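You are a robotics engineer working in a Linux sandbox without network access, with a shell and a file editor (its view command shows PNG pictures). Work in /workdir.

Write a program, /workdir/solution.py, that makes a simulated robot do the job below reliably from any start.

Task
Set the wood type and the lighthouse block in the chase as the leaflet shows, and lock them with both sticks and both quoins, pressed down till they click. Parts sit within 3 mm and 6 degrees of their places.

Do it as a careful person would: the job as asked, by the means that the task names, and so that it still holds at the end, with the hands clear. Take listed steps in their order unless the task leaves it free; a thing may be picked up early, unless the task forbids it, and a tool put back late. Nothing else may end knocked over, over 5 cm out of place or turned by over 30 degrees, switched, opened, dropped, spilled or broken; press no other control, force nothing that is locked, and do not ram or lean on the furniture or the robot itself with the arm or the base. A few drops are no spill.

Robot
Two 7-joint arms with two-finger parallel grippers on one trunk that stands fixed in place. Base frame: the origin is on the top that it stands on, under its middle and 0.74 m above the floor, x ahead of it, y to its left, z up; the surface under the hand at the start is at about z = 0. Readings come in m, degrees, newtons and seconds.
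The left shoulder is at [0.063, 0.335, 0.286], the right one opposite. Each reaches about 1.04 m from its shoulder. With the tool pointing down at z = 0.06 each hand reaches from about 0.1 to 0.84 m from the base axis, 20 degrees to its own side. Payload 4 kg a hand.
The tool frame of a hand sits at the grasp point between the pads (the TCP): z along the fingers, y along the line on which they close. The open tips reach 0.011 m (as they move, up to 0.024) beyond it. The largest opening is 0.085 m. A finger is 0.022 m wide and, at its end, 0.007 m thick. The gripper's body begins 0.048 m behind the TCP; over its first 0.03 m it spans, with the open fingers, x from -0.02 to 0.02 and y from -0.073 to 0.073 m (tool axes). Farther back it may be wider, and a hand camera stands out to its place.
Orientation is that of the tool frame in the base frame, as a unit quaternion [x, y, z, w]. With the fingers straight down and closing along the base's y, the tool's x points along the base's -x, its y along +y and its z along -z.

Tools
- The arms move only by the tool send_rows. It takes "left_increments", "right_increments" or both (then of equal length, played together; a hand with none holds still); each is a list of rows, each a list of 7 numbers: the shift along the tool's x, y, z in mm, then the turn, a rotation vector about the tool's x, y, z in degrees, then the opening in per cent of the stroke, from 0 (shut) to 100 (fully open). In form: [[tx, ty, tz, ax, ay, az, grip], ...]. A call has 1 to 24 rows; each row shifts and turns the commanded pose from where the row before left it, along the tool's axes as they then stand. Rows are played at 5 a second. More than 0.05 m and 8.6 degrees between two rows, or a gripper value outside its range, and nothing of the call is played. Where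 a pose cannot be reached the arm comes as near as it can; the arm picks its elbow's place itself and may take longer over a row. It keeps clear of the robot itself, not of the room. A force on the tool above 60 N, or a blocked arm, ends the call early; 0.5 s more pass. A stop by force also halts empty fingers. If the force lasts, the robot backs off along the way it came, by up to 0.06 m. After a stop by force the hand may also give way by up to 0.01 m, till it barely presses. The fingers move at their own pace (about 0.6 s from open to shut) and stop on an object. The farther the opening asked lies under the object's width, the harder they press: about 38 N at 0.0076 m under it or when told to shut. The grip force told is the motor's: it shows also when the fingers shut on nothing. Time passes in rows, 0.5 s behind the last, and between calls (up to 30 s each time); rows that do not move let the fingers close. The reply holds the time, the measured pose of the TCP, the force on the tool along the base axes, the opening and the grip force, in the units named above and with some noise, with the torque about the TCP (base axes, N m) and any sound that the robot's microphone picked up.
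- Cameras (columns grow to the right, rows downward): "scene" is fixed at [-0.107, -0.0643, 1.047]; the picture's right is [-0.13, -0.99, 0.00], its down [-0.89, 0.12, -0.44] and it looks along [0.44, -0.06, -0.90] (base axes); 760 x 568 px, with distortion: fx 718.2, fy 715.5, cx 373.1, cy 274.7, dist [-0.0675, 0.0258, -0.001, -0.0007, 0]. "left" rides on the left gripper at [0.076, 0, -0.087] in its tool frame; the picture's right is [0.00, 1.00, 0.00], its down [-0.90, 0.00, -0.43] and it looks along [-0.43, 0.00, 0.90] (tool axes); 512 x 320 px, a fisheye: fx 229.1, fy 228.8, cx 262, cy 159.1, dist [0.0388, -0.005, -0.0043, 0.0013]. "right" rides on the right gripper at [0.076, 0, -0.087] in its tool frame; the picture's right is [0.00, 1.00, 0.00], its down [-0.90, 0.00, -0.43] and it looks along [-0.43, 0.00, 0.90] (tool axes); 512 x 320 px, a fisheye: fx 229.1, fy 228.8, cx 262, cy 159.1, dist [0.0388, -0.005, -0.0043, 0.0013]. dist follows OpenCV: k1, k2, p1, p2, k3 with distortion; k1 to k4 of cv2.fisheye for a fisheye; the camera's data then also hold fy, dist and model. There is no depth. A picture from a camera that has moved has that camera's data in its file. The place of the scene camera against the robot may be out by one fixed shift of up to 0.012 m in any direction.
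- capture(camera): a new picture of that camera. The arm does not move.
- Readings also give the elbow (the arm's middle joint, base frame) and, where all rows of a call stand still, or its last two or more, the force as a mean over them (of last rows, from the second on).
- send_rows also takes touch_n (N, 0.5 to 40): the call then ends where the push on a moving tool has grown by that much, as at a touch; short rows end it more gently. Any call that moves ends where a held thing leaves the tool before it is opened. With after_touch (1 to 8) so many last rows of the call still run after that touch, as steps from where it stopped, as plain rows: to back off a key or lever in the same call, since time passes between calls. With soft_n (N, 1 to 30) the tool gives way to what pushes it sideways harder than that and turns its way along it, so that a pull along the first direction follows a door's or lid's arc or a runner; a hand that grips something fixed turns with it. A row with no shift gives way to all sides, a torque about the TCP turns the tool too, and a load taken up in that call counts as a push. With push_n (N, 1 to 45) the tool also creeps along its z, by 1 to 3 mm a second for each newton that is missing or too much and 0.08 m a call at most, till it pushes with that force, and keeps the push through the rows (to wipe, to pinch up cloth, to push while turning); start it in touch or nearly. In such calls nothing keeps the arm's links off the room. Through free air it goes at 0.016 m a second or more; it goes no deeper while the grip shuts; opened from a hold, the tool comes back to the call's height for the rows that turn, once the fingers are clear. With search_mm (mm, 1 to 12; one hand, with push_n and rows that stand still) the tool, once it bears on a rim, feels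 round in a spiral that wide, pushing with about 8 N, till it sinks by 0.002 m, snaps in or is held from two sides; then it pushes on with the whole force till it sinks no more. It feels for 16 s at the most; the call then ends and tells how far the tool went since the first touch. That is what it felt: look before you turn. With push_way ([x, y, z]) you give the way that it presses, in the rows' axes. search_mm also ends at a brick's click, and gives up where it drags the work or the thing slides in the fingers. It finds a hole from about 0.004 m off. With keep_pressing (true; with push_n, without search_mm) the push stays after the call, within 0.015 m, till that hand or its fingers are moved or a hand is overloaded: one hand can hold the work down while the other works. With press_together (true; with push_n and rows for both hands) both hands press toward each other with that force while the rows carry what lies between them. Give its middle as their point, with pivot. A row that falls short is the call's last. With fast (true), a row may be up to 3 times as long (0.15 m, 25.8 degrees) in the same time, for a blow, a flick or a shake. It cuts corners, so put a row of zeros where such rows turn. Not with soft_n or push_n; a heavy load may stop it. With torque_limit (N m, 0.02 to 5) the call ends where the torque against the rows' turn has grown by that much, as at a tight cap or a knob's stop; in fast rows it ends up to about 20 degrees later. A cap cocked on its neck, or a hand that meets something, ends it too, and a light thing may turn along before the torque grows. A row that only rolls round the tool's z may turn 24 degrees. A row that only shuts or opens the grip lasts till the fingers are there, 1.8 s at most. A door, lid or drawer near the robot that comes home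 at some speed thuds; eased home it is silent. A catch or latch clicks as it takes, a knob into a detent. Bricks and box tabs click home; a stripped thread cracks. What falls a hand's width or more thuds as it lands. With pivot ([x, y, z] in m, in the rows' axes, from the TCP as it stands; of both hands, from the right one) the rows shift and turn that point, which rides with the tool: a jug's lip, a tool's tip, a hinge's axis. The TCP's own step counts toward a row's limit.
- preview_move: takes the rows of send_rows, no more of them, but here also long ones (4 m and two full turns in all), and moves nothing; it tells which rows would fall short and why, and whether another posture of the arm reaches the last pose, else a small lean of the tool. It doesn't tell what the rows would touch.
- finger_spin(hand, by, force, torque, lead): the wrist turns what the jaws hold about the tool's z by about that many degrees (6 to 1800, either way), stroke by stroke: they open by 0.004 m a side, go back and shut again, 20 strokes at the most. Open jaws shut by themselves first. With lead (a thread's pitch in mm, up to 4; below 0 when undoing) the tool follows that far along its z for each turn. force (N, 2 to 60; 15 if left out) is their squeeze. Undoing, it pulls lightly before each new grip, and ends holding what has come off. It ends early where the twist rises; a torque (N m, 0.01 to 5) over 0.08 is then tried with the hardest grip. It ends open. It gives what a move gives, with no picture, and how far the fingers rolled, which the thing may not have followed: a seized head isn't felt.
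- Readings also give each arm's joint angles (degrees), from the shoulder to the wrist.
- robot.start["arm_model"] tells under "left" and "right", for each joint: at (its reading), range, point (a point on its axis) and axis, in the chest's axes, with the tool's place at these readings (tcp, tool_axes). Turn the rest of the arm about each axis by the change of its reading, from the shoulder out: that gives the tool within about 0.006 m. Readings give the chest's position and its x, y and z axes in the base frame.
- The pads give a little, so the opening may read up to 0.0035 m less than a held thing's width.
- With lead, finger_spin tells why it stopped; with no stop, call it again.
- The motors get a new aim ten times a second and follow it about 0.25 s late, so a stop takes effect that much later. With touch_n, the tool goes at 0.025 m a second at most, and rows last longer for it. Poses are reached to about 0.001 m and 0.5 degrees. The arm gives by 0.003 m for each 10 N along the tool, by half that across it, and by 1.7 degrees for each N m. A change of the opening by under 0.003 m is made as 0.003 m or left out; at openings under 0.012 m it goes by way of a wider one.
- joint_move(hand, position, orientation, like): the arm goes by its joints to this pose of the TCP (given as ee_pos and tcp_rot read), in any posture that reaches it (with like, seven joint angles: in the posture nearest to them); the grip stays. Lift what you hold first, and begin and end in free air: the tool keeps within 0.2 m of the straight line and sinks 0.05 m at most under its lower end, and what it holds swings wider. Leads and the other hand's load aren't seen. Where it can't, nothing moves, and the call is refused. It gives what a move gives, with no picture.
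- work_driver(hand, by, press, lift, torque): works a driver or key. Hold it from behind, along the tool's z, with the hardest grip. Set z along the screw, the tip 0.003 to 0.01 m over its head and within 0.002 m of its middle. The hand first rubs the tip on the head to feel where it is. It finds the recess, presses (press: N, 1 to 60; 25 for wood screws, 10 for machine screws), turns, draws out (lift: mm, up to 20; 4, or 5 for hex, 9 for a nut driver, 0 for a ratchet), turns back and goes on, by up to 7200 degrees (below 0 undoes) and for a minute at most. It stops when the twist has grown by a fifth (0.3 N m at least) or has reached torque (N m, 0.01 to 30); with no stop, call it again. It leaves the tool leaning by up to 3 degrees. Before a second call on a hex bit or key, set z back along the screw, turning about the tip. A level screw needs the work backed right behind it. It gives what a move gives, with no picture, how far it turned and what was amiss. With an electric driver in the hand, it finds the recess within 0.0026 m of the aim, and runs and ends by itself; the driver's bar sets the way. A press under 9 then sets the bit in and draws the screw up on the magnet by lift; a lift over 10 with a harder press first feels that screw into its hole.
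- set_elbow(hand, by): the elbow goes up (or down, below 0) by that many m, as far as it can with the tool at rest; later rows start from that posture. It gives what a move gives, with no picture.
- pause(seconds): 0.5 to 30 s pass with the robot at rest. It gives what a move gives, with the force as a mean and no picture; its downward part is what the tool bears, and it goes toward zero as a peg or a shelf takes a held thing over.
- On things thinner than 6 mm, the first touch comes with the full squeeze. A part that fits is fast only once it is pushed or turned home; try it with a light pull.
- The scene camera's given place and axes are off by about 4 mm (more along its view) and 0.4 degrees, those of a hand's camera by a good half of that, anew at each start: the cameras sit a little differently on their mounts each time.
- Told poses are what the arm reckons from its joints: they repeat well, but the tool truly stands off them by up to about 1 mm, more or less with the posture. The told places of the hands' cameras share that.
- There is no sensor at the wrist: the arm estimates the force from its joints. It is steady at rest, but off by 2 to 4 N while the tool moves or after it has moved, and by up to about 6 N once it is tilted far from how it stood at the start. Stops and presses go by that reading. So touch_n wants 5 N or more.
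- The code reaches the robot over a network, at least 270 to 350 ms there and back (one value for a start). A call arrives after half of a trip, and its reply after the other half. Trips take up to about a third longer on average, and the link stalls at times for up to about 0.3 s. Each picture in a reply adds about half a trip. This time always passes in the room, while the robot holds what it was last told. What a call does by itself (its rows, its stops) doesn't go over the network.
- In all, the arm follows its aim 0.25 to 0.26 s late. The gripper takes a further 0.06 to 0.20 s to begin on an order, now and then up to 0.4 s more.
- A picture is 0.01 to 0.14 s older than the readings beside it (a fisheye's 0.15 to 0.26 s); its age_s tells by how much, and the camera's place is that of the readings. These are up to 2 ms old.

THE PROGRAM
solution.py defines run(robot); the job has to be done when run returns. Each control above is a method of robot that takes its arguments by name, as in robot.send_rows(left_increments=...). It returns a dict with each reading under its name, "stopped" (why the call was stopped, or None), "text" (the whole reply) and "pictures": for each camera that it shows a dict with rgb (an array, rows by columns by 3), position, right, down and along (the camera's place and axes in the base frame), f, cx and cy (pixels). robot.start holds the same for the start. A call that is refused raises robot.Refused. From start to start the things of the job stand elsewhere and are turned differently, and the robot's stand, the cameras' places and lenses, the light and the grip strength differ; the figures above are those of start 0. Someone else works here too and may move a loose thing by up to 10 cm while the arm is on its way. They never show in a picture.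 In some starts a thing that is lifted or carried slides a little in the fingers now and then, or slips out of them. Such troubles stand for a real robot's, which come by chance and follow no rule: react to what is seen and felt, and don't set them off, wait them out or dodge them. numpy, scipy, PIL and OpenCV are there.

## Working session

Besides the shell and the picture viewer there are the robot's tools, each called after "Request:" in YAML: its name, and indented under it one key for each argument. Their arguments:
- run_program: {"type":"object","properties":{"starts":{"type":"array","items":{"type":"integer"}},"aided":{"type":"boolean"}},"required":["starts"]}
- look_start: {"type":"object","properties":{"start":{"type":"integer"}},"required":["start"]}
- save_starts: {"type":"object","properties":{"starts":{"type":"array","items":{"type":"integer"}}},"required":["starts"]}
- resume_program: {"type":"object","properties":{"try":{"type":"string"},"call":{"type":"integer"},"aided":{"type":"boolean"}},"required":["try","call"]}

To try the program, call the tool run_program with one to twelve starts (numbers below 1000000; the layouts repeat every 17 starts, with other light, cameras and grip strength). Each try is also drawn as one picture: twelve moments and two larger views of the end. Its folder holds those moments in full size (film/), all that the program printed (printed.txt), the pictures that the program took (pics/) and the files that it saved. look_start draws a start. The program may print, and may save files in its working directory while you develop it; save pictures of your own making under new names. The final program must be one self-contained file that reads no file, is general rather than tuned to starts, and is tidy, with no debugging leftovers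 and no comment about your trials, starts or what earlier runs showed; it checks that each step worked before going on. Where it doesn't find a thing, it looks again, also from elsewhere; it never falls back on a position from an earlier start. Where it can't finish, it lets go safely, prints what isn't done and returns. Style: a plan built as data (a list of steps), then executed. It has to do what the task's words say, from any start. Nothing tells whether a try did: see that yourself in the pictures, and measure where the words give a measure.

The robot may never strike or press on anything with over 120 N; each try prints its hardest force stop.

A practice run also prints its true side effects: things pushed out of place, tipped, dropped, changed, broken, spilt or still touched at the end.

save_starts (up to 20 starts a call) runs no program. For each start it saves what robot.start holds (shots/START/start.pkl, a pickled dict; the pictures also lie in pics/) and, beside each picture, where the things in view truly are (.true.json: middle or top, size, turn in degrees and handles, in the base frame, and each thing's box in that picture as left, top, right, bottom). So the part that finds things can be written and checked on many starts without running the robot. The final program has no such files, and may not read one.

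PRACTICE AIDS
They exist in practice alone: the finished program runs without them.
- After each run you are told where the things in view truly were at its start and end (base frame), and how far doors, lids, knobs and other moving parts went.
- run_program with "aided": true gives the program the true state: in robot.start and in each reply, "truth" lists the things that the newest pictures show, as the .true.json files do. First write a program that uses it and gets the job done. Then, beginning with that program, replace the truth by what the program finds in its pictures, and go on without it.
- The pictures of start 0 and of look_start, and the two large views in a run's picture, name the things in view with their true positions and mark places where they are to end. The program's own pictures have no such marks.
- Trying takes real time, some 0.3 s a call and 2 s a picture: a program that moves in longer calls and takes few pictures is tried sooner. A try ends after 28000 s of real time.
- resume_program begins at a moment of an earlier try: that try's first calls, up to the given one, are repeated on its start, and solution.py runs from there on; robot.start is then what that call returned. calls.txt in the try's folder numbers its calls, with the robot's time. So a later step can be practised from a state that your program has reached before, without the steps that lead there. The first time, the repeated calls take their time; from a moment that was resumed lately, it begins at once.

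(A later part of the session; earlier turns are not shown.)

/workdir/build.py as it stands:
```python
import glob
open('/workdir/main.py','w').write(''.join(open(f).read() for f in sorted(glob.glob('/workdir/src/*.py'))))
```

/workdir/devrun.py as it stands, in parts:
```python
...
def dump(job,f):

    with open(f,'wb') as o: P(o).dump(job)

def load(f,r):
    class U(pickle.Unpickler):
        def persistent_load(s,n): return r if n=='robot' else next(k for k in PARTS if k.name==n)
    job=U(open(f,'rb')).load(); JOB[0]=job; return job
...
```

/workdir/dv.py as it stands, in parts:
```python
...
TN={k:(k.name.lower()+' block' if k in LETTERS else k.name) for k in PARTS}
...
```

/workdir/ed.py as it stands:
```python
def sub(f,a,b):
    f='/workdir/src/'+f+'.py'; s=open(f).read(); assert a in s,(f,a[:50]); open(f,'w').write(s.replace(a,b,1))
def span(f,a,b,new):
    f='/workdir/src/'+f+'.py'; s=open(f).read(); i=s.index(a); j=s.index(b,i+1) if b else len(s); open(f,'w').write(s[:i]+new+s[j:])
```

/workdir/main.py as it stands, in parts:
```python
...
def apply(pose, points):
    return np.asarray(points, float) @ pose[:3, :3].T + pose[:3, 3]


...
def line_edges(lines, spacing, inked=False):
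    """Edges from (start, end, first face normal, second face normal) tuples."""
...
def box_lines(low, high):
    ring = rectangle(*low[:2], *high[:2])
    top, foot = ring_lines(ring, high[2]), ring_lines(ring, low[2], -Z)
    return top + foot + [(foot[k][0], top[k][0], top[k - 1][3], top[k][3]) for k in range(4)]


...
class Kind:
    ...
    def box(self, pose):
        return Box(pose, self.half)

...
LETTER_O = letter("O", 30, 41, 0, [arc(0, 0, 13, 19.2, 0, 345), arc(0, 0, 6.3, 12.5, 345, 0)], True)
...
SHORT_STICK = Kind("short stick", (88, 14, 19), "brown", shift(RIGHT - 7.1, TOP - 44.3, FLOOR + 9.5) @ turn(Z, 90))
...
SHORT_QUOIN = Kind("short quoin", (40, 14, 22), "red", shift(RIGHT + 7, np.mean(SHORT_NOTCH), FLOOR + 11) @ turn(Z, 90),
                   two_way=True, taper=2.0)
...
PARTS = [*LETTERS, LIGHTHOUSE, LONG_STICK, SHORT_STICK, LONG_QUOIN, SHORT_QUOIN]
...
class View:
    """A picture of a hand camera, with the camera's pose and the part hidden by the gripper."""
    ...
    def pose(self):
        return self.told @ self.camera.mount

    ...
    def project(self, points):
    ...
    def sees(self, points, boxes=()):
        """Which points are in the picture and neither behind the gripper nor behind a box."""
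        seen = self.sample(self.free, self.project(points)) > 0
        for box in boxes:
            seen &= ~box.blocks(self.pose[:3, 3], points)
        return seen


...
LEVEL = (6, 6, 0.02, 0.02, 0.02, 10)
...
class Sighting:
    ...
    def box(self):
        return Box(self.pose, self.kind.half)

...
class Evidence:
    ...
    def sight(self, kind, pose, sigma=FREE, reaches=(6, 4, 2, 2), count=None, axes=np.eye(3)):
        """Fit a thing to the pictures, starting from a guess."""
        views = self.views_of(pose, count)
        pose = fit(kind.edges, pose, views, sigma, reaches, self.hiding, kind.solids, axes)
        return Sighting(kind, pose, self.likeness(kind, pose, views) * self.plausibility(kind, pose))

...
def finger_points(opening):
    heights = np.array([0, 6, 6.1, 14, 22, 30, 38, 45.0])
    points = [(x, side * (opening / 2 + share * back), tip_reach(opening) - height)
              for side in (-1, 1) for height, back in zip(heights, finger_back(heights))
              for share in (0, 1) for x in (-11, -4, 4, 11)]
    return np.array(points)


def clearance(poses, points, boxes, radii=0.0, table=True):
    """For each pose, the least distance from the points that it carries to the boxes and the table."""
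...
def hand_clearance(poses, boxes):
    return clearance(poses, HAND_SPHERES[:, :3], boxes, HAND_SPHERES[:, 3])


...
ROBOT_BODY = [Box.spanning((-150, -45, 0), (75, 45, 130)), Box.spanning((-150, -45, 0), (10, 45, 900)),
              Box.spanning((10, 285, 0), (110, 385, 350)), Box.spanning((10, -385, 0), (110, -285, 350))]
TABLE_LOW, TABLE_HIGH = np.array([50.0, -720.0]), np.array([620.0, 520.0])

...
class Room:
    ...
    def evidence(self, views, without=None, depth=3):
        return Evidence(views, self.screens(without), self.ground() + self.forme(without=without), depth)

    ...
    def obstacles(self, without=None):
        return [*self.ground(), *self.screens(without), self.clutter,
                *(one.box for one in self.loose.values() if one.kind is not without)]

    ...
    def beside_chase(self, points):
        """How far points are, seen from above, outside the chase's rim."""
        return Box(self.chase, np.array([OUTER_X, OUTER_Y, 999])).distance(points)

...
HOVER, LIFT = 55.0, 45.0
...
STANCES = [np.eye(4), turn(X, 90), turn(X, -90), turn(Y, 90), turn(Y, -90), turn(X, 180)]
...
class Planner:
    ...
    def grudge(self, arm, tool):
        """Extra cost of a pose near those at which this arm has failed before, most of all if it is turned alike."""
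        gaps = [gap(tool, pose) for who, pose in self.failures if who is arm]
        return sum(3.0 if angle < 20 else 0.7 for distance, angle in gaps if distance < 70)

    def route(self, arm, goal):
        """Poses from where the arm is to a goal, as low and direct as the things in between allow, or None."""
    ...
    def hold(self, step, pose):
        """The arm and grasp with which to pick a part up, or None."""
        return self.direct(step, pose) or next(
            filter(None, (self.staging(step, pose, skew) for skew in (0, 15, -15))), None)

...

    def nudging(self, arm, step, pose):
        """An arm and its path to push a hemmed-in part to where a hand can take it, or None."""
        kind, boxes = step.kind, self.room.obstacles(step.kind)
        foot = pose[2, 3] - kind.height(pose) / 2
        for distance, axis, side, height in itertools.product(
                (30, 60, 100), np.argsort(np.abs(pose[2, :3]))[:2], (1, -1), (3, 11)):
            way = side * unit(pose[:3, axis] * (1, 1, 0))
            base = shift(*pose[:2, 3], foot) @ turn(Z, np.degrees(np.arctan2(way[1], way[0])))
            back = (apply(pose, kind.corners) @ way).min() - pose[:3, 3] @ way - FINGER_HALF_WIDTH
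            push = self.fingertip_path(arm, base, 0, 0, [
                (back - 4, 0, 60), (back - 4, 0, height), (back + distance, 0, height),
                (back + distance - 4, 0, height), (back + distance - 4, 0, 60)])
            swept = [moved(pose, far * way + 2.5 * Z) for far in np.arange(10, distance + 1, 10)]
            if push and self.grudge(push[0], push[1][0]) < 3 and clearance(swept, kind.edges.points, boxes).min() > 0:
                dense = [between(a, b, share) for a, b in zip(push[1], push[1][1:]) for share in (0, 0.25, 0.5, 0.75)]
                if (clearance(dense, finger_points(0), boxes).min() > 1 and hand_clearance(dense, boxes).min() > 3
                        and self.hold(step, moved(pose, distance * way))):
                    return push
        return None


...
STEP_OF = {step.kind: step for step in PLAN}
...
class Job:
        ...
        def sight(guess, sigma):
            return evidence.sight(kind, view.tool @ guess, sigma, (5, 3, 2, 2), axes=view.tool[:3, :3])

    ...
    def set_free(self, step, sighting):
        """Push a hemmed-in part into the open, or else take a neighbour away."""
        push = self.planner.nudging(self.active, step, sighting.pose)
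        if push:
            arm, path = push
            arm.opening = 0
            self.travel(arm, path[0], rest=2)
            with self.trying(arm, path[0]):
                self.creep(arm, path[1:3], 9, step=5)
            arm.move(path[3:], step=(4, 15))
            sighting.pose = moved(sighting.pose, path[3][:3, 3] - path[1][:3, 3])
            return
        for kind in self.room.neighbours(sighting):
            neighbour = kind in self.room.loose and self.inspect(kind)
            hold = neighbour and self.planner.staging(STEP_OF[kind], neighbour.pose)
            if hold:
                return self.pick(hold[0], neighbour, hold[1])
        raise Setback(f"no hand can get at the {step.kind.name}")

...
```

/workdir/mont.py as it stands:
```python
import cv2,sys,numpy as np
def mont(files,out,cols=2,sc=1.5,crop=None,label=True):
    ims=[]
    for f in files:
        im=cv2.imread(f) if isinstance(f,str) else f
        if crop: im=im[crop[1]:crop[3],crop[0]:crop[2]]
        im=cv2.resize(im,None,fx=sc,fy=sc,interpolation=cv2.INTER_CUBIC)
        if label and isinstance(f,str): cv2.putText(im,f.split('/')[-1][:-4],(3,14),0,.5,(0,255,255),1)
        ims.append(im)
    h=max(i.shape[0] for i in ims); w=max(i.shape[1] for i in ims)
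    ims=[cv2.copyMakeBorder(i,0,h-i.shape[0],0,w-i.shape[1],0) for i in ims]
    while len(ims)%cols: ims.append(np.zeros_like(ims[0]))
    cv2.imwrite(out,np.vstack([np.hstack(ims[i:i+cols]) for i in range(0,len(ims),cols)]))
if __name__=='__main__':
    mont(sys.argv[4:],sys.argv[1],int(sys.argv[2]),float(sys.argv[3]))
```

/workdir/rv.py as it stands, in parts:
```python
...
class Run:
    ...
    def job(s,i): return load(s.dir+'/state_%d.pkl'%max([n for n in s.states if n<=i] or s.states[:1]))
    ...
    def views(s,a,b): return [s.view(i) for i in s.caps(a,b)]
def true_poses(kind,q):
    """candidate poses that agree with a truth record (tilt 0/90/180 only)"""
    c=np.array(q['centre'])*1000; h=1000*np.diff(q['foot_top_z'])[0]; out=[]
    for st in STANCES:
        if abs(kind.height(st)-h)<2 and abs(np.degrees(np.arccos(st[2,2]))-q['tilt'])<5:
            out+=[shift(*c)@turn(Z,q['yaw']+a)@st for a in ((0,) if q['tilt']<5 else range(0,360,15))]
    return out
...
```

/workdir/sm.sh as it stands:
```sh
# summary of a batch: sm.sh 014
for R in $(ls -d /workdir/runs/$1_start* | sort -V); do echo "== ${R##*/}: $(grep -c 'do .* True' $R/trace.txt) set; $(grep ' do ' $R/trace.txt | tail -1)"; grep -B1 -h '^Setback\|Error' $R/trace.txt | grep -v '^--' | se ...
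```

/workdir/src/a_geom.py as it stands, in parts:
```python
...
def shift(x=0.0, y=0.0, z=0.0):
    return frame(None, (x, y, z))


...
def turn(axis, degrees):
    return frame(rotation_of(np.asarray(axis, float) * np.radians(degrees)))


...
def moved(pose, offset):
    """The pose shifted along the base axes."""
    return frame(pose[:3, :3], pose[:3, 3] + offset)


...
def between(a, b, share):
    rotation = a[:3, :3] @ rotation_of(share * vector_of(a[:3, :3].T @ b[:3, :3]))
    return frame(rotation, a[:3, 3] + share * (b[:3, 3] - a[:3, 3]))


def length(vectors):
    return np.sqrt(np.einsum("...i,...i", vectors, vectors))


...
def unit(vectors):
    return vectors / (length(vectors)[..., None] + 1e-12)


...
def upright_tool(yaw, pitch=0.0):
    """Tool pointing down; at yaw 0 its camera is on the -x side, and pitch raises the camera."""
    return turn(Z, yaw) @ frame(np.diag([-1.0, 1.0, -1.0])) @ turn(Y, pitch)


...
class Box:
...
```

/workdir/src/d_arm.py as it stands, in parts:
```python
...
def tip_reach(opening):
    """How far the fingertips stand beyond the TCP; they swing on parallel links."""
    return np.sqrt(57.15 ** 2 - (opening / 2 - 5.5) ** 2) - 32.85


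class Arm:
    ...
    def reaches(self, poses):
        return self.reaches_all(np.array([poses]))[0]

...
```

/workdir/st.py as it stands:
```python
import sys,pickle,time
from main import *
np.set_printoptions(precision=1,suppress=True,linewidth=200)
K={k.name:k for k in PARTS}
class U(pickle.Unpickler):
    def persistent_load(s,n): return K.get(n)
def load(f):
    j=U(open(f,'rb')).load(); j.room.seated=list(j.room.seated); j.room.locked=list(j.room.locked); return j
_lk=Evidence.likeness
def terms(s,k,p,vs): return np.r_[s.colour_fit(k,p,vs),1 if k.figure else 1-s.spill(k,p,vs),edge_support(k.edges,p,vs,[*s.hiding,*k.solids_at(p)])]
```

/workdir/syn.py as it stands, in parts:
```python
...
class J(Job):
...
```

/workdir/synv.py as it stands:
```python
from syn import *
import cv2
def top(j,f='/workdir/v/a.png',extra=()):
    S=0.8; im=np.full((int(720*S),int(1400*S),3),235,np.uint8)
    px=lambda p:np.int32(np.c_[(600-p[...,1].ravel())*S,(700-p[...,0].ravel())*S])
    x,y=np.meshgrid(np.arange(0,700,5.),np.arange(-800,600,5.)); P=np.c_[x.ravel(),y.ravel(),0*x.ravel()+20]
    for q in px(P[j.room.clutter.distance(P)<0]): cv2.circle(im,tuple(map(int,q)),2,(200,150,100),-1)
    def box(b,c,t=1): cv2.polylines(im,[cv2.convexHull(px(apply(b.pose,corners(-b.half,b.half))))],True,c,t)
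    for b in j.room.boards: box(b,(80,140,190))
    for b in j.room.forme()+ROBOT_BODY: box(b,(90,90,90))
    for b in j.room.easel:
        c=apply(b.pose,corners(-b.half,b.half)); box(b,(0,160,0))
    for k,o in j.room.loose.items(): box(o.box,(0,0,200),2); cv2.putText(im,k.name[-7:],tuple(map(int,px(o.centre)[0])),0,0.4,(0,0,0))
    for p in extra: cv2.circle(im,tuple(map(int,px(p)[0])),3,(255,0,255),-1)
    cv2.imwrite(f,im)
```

```bash
cd /workdir && cp bak017/main.py solution.py && bash sm.sh 019 9 | grep -v "let go on\|(+"; grep -c FAULT runs/019*/trace.txt | tr '\n' ' '; grep -A14 FAULT runs/019_start73/trace.txt | cut -c1-200| head -40;  grep -A14 FAULT runs/019_start82/trace.txt | tail -16 | cut -c1-200
```

```text
== 019_start68: 12 set; 567-605 do sq True t=1875
== 019_start71: 12 set; 588-642 do sq True t=1871
  530-532 pick	the long quoin does not seem to lie as it did.
== 019_start73: 1 set; 105-348 do O False t=1467
  60-61 put_down	the left arm : the held thing left the tool; 
  141-141 set_free	no hand can get at the letter O.
== 019_start76: 12 set; 592-702 do sq True t=1936
  94-102 pick	the fingers did not close on the letter O.
== 019_start78: 12 set; 495-547 do sq True t=1558
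  323-325 put_down	the left arm : the held thing left the tool; 
  439-440 put_down	the right arm : the held thing left the tool; 
== 019_start80: 12 set; 519-609 do sq True t=2022
  193-195 pick	the letter D does not seem to lie as it did.
== 019_start82: 11 set; 505-560 do sq False t=1651
  443-446 pick	the long quoin does not seem to lie as it did.
  544-544 set_free	no hand can get at the short quoin.
  545-545 inspect	the right hand finds no place to look from.
== 019_start83: 12 set; 596-703 do sq True t=2159
  275-276 insert	the right arm : the held thing left the tool; 
  286-293 pick	the right arm : the held thing left the tool; 
  383-384 insert	the right arm : the held thing left the tool; 
  469-470 put_down	the right arm : the held thing left the tool; 
  556-557 insert	the right arm : the held thing left the tool; 
== 019_start84: 12 set; 534-626 do sq True t=1887
  118-123 pick	the letter L does not seem to lie as it did.
== 019_start87: 12 set; 565-719 do sq True t=2170
  143-145 pick	the letter L does not seem to lie as it did.
  278-279 insert	the right arm : the held thing left the tool; 
  435-437 insert	the long stick or the chase has shifted.
  439-441 put_down	the left arm : the held thing left the tool; 
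runs/019_start68/trace.txt:5 runs/019_start71/trace.txt:3 runs/019_start73/trace.txt:2 runs/019_start76/trace.txt:7 runs/019_start78/trace.txt:3 runs/019_start80/trace.txt:4 runs/019_start82/trace.txt:6 runs/019_start83/trace.txt:5 runs/019_start84/trace.txt:5 runs/019_start87/trace.txt:7 FAULT drop at [ 358. -183.   82.]
72-74 insert SETBACK
Setback: let go on purpose.
   chase 0.74 [-2.7  0.6] yaw 0.25
   chase 0.60 [ 0.2 -0.3] yaw -0.03
76-83 inspect W 0.66 [ 346. -194.   33.] lean 1 turns 0
83-91 pick left w 40.8/41.0 tz -1.00
   grip 0.47 [-0.2 -0.1 -0. ] [-0.   0.1  0. ]
   chase 0.85 [ 2.2 -0.3] yaw -0.32
  felt [-0.  0. -1.] -1.8
  felt [ 0.  1. -0.] -0.3
91-99 insert 
  felt [-1. -0. -0.] 1.0
99-103 shove 
   chase 0.74 [-0.3 -0.7] yaw 0.07
--
FAULT drop at [155.  39.  88.]
125-128 insert SETBACK
Setback: let go on purpose.
130-141 inspect O 0.40 [84.  8. 12.] lean 0 turns 2
141-141 set_free SETBACK
Setback: no hand can get at the letter O.
142-156 inspect O 0.36 [85.  8. 12.] lean 0 turns 2
156-156 set_free SETBACK
Setback: no hand can get at the letter O.
157-169 inspect O 0.38 [84.  8. 12.] lean 0 turns 2
169-169 set_free SETBACK
Setback: no hand can get at the letter O.
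170-183 inspect O 0.38 [84.  8. 12.] lean 0 turns 2
183-183 set_free SETBACK
Setback: no hand can get at the letter O.
--
FAULT drop at [160. -41.  81.]
535-537 insert SETBACK
Setback: let go on purpose.
   chase 0.86 [ 0.5 -0.5] yaw 0.27
   chase 0.89 [ 0.1 -0.2] yaw -0.05
539-544 inspect sq 0.42 [ 73. -28.   7.] lean 0 turns 1
544-544 set_free SETBACK
Setback: no hand can get at the short quoin.
545-545 inspect SETBACK
Setback: the right hand finds no place to look from.
546-546 inspect SETBACK
Setback: the right hand finds no place to look from.
547-547 inspect SETBACK
Setback: the right hand finds no place to look from.
548-548 inspect SETBACK
```

View /workdir/runs/019_start82/film.png

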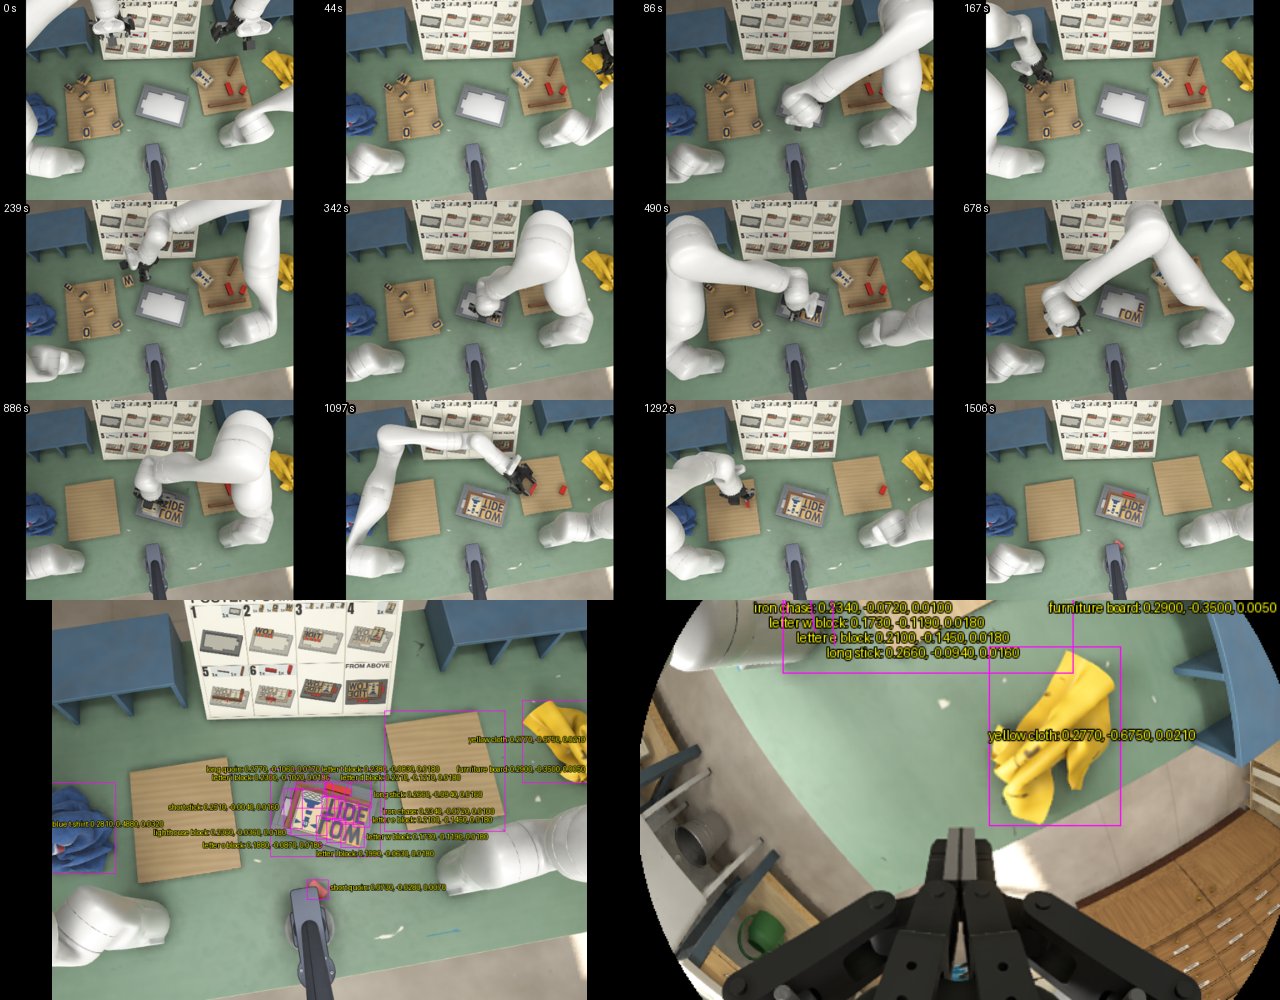

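```bash
cd /workdir && python - <<'E'
from rv import *
import cv2
R=Run('019_start73'); vs=R.views(130,170); print([(v.i,v.pose[:3,3].round()) for v in vs])
ims=[]
for v in vs[:6]:
    im=cv2.resize(v.raw,None,fx=1.3,fy=1.3,interpolation=cv2.INTER_CUBIC)
    for b in ROBOT_BODY[:2]:
        e=line_edges(box_lines(-b.half,b.half),6)
        for q in v.project(apply(b.pose,e.points)):
            if np.isfinite(q).all() and abs(q).max()<2000: cv2.circle(im,(int(1.3*q[0]),int(1.3*q[1])),1,(255,0,0),-1)
    ims.append(im)
cv2.imwrite('v/a.png',np.vstack([np.hstack(ims[i:i+2]) for i in (0,2,4)])[...,::-1])
E
```

```text
[(132, array([190.,  41., 178.])), (135, array([ 86.,  10., 180.])), (137, array([  95., -109.,  132.])), (139, array([122., 106., 146.])), (141, array([ 86., -94., 145.])), (144, array([121., 106., 145.])), (146, array([120., -20., 174.])), (148, array([  73., -153.,  171.])), (152, array([194.,  58., 131.])), (156, array([  96., -110.,  131.])), (160, array([195.,  59., 131.])), (163, array([ 85.,   9., 181.])), (165, array([  95., -110.,  131.])), (167, array([193., -42., 132.])), (169, array([  95., -110.,  132.]))]
```

View /workdir/v/a.png

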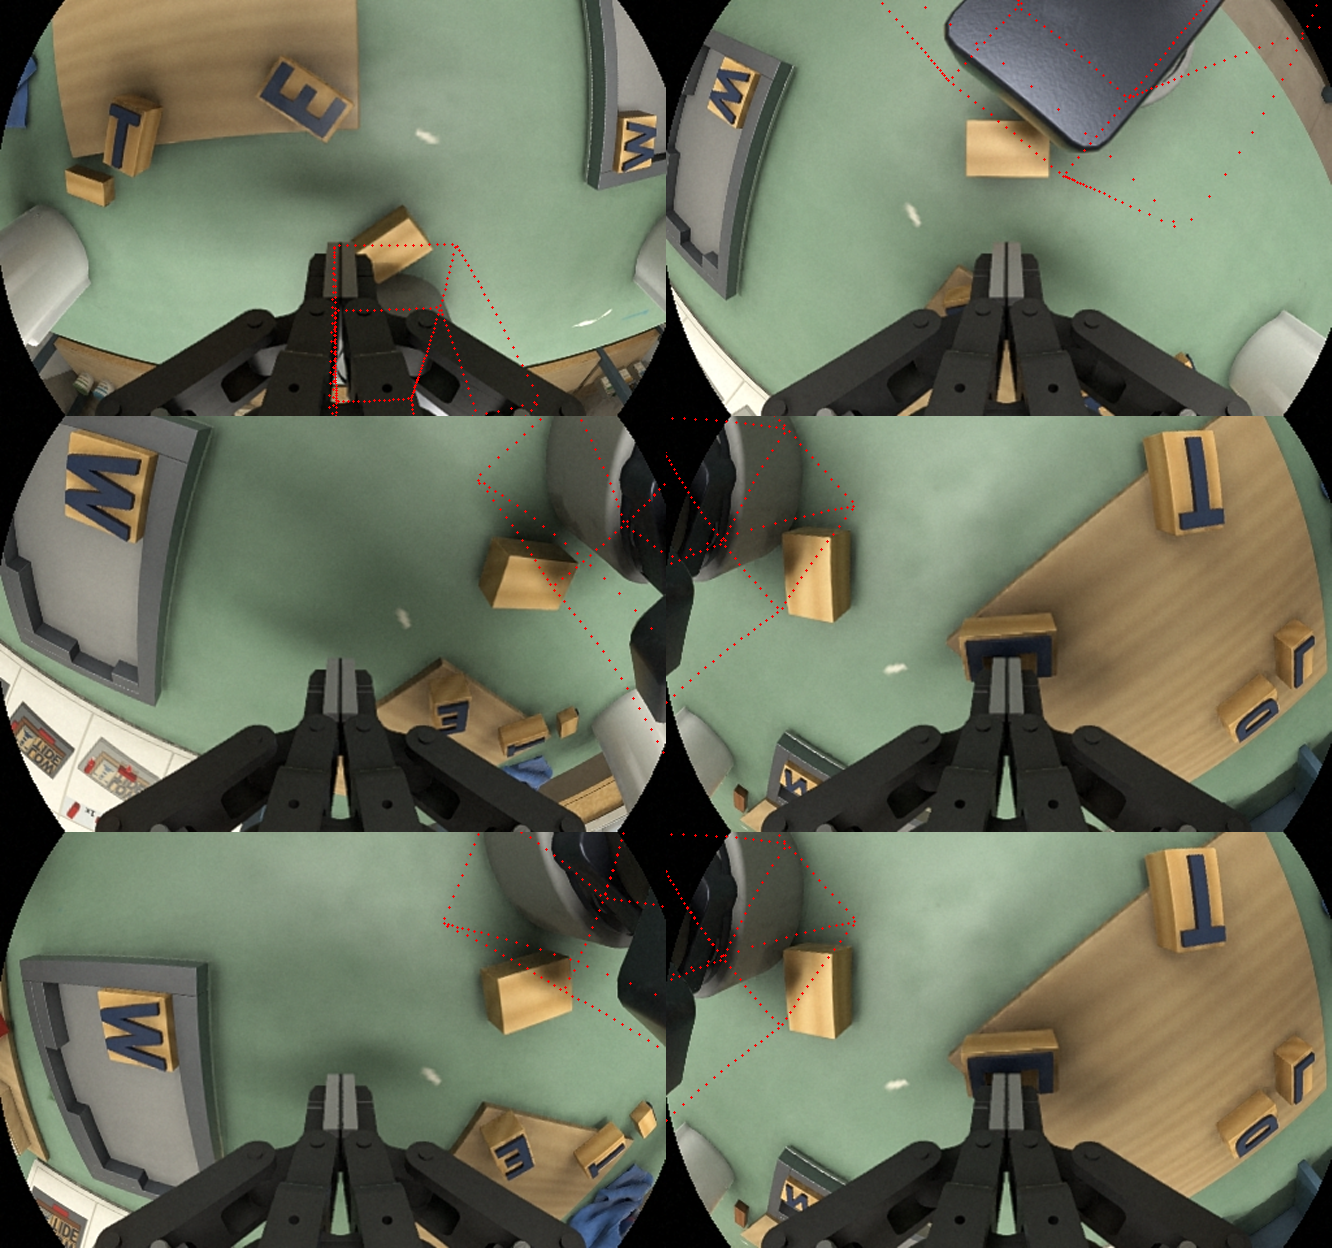

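```bash
cd /workdir && grep -n "class Box" -A42 src/a_geom.py; grep -n "ROBOT_BODY" src/*.py | cut -c1-60; python - <<'E'
from rv import *
import cv2
R=Run('019_start73'); vs=R.views(0,350)
def ring(c,r,z): a=np.radians(np.arange(0,360,6)); return np.c_[c[0]+r*np.cos(a),c[1]+r*np.sin(a),0*a+z]
P=[(ring((0,0),55,0),(255,0,0)),(ring((0,0),55,40),(255,0,0)),(ring((60,330),55,0),(255,0,255)),(ring((60,-330),55,0),(255,0,255)),(line_edges(box_lines(np.array([-60,-28,90.]),np.array([70,28,125.])),5).points,(255,255,0))]
sel=[v for v in vs if v.i in(135,139,148,156)]
cand=sorted(vs[:10],key=lambda v:-v.sees(ring((0,0),55,60)).mean())[:1]+[vs[1]]
ims=[]
for v in sel+cand:
    im=cv2.resize(v.raw,None,fx=1.3,fy=1.3,interpolation=cv2.INTER_CUBIC)
    for p,c in P:
        for q in v.project(p):
            if np.isfinite(q).all() and abs(q).max()<2000: cv2.circle(im,(int(1.3*q[0]),int(1.3*q[1])),1,c,-1)
    ims.append(im)
cv2.imwrite('v/a.png',np.vstack([np.hstack(ims[i:i+2]) for i in (0,2,4)])[...,::-1])
E
```

```text
110:class Box:
111-    pose: np.ndarray
112-    half: np.ndarray
113-
114-    @staticmethod
115-    def spanning(low, high, pose=np.eye(4)):
116-        low, high = np.array(low, float), np.array(high, float)
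117-        return Box(pose @ shift(*(low + high) / 2), (high - low) / 2)
118-
119-    @property
120-    def top(self):
121-        return self.pose[2, 3] + np.abs(self.pose[2, :3]) @ self.half
122-
123-    def distance(self, points):
124-        over = np.abs((points - self.pose[:3, 3]) @ self.pose[:3, :3]) - self.half
125-        return length(np.maximum(over, 0)) + np.minimum(largest(over), 0)
126-
127-    def blocks(self, eye, points):
128-        """Whether the box stands between the eye and each point."""
129-        start = (eye - self.pose[:3, 3]) @ self.pose[:3, :3]
130-        way = (points - eye) @ self.pose[:3, :3] + 1e-9
131-        near, far = (-self.half - start) / way, (self.half - start) / way
132-        enter, leave = largest(np.minimum(near, far)), -largest(-np.maximum(near, far))
133-        return (enter < leave) & (leave > 0) & (enter < 1 - 1.0 / length(way))
134-
135-
136-def placed(pose, boxes):
137-    return [Box(pose @ box.pose, box.half) for box in boxes]
138-
139-
140-class Setback(Exception):
141-    """Something did not go as planned; the step has to look again and start over."""
src/e_room.py:54:ROBOT_BODY = [Box.spanning((-150, -45, 0), 
src/e_room.py:106:        return [*self.easel, *ROBOT_BODY, 
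src/f_plan.py:150:                and not any(box.blocks(app
src/f_plan.py:198:        return hand_clearance(tools, [*sel
src/h_job.py:111:        room.clutter.carve(views, room.ease
```

View /workdir/v/a.png

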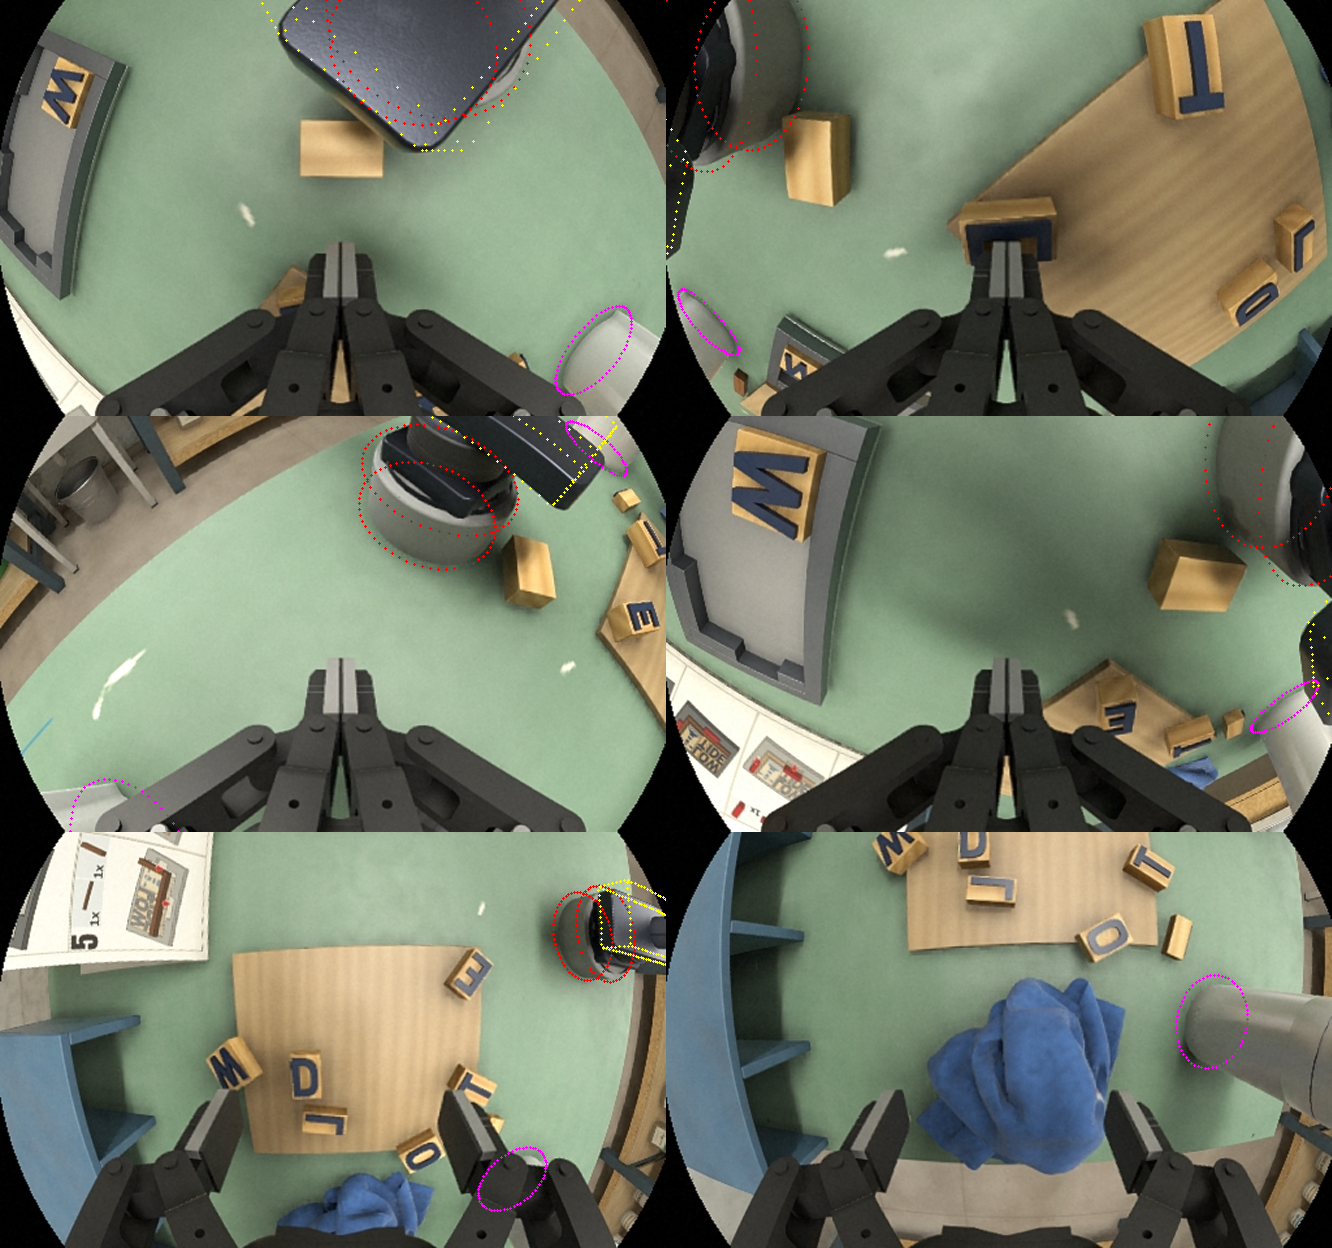

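```bash
cd /workdir && sed -n 30,108p src/a_geom.py && python - <<'E'
from ed import *
sub('a_geom','''    @staticmethod
    def spanning(low, high, pose=np.eye(4)):
        low, high = np.array(low, float), np.array(high, float)
        return Box(pose''','''    @classmethod
    def spanning(cls, low, high, pose=np.eye(4)):
        low, high = np.array(low, float), np.array(high, float)
        return cls(pose''')
sub('a_geom','''def placed(''','''class Post(Box):
    """The upright cylinder that fits into a box."""

    def distance(self, points):
        local = points - self.pose[:3, 3]
        over = np.stack([length(local[..., :2]), np.abs(local[..., 2])], axis=-1) - self.half[1:]
        return length(np.maximum(over, 0)) + np.minimum(over.max(axis=-1), 0)


def placed(''')
span('e_room','ROBOT_BODY = [','TABLE_LOW,','''# The camera pole with its foot and bracket, and the columns of the arms.
ROBOT_BODY = [Box.spanning((-150, -45, 0), (10, 45, 900)), Post.spanning((-56, -56, -20), (56, 56, 130)),
              Box.spanning((0, -34, 80), (77, 34, 130)),
              Box.spanning((10, 285, 0), (110, 385, 350)), Box.spanning((10, -385, 0), (110, -285, 350))]
''')
span('f_plan','    def nudging(',None,'''    def pushing(self, kind, pose, way, distance):
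        """An arm and the path on which its shut fingers push a part level, leaning if they must, or None."""
        fingers, boxes = finger_points(0), self.room.obstacles(kind)
        foot, heading = pose[2, 3] - kind.height(pose) / 2, np.degrees(np.arctan2(way[1], way[0]))
        back = (apply(pose, kind.corners) @ way).min() - pose[:3, 3] @ way - 4
        for lean, side, yaw, height in itertools.product((0, 20, 40), range(0, 360, 45), range(0, 360, 90), (3, 11)):
            if side and not lean:
                continue
            tool = turn(Z, heading + side) @ turn(Y, lean) @ upright_tool(yaw - side) @ shift(z=-tip_reach(0))
            points = apply(tool, fingers)
            rise = height - points[:, 2].min()
            front = (points[points[:, 2] + rise < max(kind.height(pose), height + 1)] @ way).max()
            start = shift(*pose[:2, 3], foot + rise) @ moved(tool, (back - front) * way)
            end = moved(start, distance * way)
            path = [start @ shift(z=-HOVER), start, moved(end, 4 * way), end, end @ shift(z=-HOVER)]
            dense = [between(a, b, share) for a, b in zip(path, path[1:]) for share in (0, 0.25, 0.5, 0.75)]
            if (clearance(dense, fingers, boxes).min() > 1 and hand_clearance(dense, boxes).min() > 3
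                    and clearance(dense[:5], fingers, [kind.box(pose)]).min() > 1):
                for arm in self.arms:
                    if arm.reaches(path) and self.grudge(arm, path[0]) < 3 and self.route(arm, path[0]):
                        return arm, path
        return None

    def nudging(self, step, pose):
        """An arm and its path to push a hemmed-in part to where a hand can take it, or None."""
        kind, boxes = step.kind, self.room.obstacles(step.kind)
        level = unit(pose[:3, np.abs(pose[2, :3]).argmin()] * (1, 1, 0))
        tightness = min(0, clearance(moved(pose, 2.5 * Z), kind.edges.points, boxes)[0])
        for distance, yaw in itertools.product((35, 70, 110), (0, 90, 180, 270, 45, 135, 225, 315)):
            way = turn(Z, yaw)[:3, :3] @ level
            swept = [moved(pose, far * way + 2.5 * Z) for far in np.arange(10, distance + 1, 10)]
            if clearance(swept, kind.edges.points, boxes).min() > tightness - 2:
                push = self.pushing(kind, pose, way, distance)
                if push and self.hold(step, moved(pose, distance * way)):
                    return push
        return None
''')
sub('h_job','self.planner.nudging(self.active, step, sighting.pose)','self.planner.nudging(step, sighting.pose)')
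E
python build.py; export OMP_NUM_THREADS=1 OPENBLAS_NUM_THREADS=1; cat > s2.py <<'E'
from rv import *
for run,k,n in(('019_start73',LETTER_O,141),('019_start82',SHORT_QUOIN,544),('015_start12',SHORT_STICK,339)):
    R=Run(run); job=R.job(n); pl=job.planner; pl.rests=[]; step=STEP_OF[k]
    for a in job.arms: a.lens=View(R.L[0][2]['pictures'][a.side],a.camera)
    vs=R.views(n-5,n); job.room.chase=vs[0].tag['chase']; q=[v.truth[TN[k]] for v in vs if TN[k] in v.truth][0]; ev=job.room.evidence(vs)
    s=max((ev.sight(k,p,LEVEL) for p in true_poses(k,q)),key=lambda s:s.score); job.room.loose[k]=s; print(run,s.score,s.centre)
    t=time.time(); print(pl.hold(step,s.pose),time.time()-t); x=pl.nudging(step,s.pose); print(x and (x[0].side,[p[:3,3] for p in x[1]],x[1][0][:3,2]),time.time()-t)
E
python s2.py
```

```text
def shift(x=0.0, y=0.0, z=0.0):
    return frame(None, (x, y, z))


def rotation_of(vector):
    """Rotation matrix of a rotation vector given in radians."""
    return cv2.Rodrigues(np.asarray(vector, float))[0]


def vector_of(rotation):
    return Rotation.from_matrix(rotation).as_rotvec()


def turn(axis, degrees):
    return frame(rotation_of(np.asarray(axis, float) * np.radians(degrees)))


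def inverse(pose):
    return frame(pose[:3, :3].T, -pose[:3, :3].T @ pose[:3, 3])


def apply(pose, points):
    return np.asarray(points, float) @ pose[:3, :3].T + pose[:3, 3]


def moved(pose, offset):
    """The pose shifted along the base axes."""
    return frame(pose[:3, :3], pose[:3, 3] + offset)


def yaw_of(pose):
    return np.degrees(np.arctan2(pose[1, 0], pose[0, 0]))


def gap(a, b):
    """Distance and angle between two poses."""
    cosine = (np.trace(a[:3, :3].T @ b[:3, :3]) - 1) / 2
    return np.linalg.norm(a[:3, 3] - b[:3, 3]), np.degrees(np.arccos(np.clip(cosine, -1, 1)))


def between(a, b, share):
    rotation = a[:3, :3] @ rotation_of(share * vector_of(a[:3, :3].T @ b[:3, :3]))
    return frame(rotation, a[:3, 3] + share * (b[:3, 3] - a[:3, 3]))


def length(vectors):
    return np.sqrt(np.einsum("...i,...i", vectors, vectors))


def largest(vectors):
    return np.maximum(np.maximum(vectors[..., 0], vectors[..., 1]), vectors[..., 2])


def unit(vectors):
    return vectors / (length(vectors)[..., None] + 1e-12)


def lean_of(pose):
    """How far a box at this pose is from resting flat on one of its faces."""
    return np.degrees(np.arccos(min(1.0, np.abs(pose[2, :3]).max())))


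def levelled(pose):
    """The nearest pose in which a box rests flat."""
    axis = np.abs(pose[2, :3]).argmax()
    up = pose[:3, axis] * np.sign(pose[2, axis])
    return frame(rotation_of(unit(np.cross(up, Z)) * np.radians(lean_of(pose))) @ pose[:3, :3], pose[:3, 3])


def corners(low, high):
    return np.array(list(itertools.product(*zip(low, high))), float)


def upright_tool(yaw, pitch=0.0):
    """Tool pointing down; at yaw 0 its camera is on the -x side, and pitch raises the camera."""
    return turn(Z, yaw) @ frame(np.diag([-1.0, 1.0, -1.0])) @ turn(Y, pitch)


019_start73 0.4037115201814088 [84.85  8.54 12.  ]
(<main.Arm object at 0x7fb18e45dbd0>, Grasp(tool=array([[  0.  ,   1.  ,   0.  ,   0.  ],
       [ -0.71,   0.  ,   0.71, -18.74],
       [  0.71,   0.  ,   0.71, -18.74],
       [  0.  ,   0.  ,   0.  ,   1.  ]]), width=np.float64(30.0), opening=np.float64(44.0), cost=np.float64(1.3651877133105803), margin=1.5)) 3.184525489807129
('left', [array([138.8 , -57.43,  71.11]), array([116.42, -30.07,  28.98]), array([91.73,  0.12, 28.98]), array([94.26, -2.97, 28.98]), array([116.64, -30.34,  71.11])], array([-0.41,  0.5 , -0.77])) 5.757522344589233
019_start82 0.4640306875778794 [ 73.06 -28.36   7.  ]
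(<main.Arm object at 0x7fb17a43d8c0>, Grasp(tool=array([[ 0.  , -1.  ,  0.  ,  0.  ],
       [-0.5 ,  0.  , -0.87, 20.72],
       [ 0.87,  0.  , -0.5 , 11.96],
       [ 0.  ,  0.  ,  0.  ,  1.  ]]), width=np.float64(40.0), opening=np.float64(54.0), cost=np.float64(3.4188034188034186), margin=1.5)) 1.7455909252166748
('left', [array([ 77.64, -90.75,  70.62]), array([ 54.96, -63.62,  28.48]), array([ 84.89, -38.61,  28.48]), array([ 81.82, -41.18,  28.48]), array([104.49, -68.3 ,  70.62])], array([-0.41,  0.49, -0.77])) 2.929452419281006
015_start12 0.6812855706827362 [388.29 -75.34   7.  ]
None 3.915902853012085
('left', [array([ 384.61, -134.23,   82.04]), array([ 384.61, -134.23,   27.04]), array([387.04, -95.31,  27.04]), array([386.79, -99.3 ,  27.04]), array([386.79, -99.3 ,  82.04])], array([ 0.,  0., -1.])) 7.326666593551636
```

```bash
cd /workdir; export OMP_NUM_THREADS=1 OPENBLAS_NUM_THREADS=1; cat > s3.py <<'E'
from synv import *
seed=int(sys.argv[1]); T=time.time(); r=np.random.default_rng(seed); res=[]
j=J(9,0); j.room.loose={}; room=j.room; j.room.seated=PARTS[:4]
while time.time()-T<520:
    k=PARTS[r.integers(4,12)]; st=STANCES[r.integers(6)]
    if k.height(st)>45: continue
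    p=shift(r.uniform(60,560),r.uniform(-620,420),0)@turn(Z,r.uniform(0,360))@st; p[2,3]=k.height(p)/2
    near=clearance(p,k.edges.points,[b for b in room.obstacles(k)],table=False)[0]
    if not(1<near<45 or (near>1 and p[0,3]<150)) or room.beside_chase(p[:3,3])<0: continue
    room.loose={k:Sighting(k,p,.8)}; t=time.time()
    x=0 if j.planner.hold(STEP_OF[k],p) else 1 if j.planner.nudging(STEP_OF[k],p) else 2
    res.append((x,k.name,p,time.time()-t)); pickle.dump(res,open('dz%d.pkl'%seed,'wb'))
E
python s3.py 1 & python s3.py 2; wait; cat > s4.py <<'E'
from synv import *
res=sum((pickle.load(open(f,'rb')) for f in glob.glob('dz*.pkl')),[]); j=J(9,0); j.room.loose={}; top(j); im=cv2.imread('v/a.png')
for x,n,p,t in res:
    c=apply(p,K[n].corners); cv2.polylines(im,[cv2.convexHull(np.int32(np.c_[(600-c[:,1])*.8,(700-c[:,0])*.8]))],True,[(0,170,0),(255,0,0),(0,0,255)][x],1+(x>0))
cv2.imwrite('v/a.png',im); print(np.bincount([x[0] for x in res]),max(x[3] for x in res)); print([(n,p[:2,3].round(),round(t)) for x,n,p,t in res if x==2])
E
python s4.py
```

```text
[1057    5   17] 11.1928129196167
[('short stick', array([ 552., -570.]), 7), ('letter D', array([549., 243.]), 9), ('lighthouse block', array([ 541., -451.]), 10), ('lighthouse block', array([ 555., -498.]), 9), ('short quoin', array([514., 212.]), 7), ('short quoin', array([541., 243.]), 6), ('letter T', array([534., 229.]), 6), ('letter T', array([532., 233.]), 8), ('letter T', array([ 550., -607.]), 10), ('letter D', array([549., 251.]), 9), ('short quoin', array([ 557., -587.]), 9), ('letter I', array([ 539., -536.]), 10), ('short stick', array([ 539., -587.]), 9), ('short stick', array([556., 325.]), 11), ('lighthouse block', array([ 545., -566.]), 8), ('letter T', array([ 557., -307.]), 7), ('letter I', array([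 560., -313.]), 8)]
```

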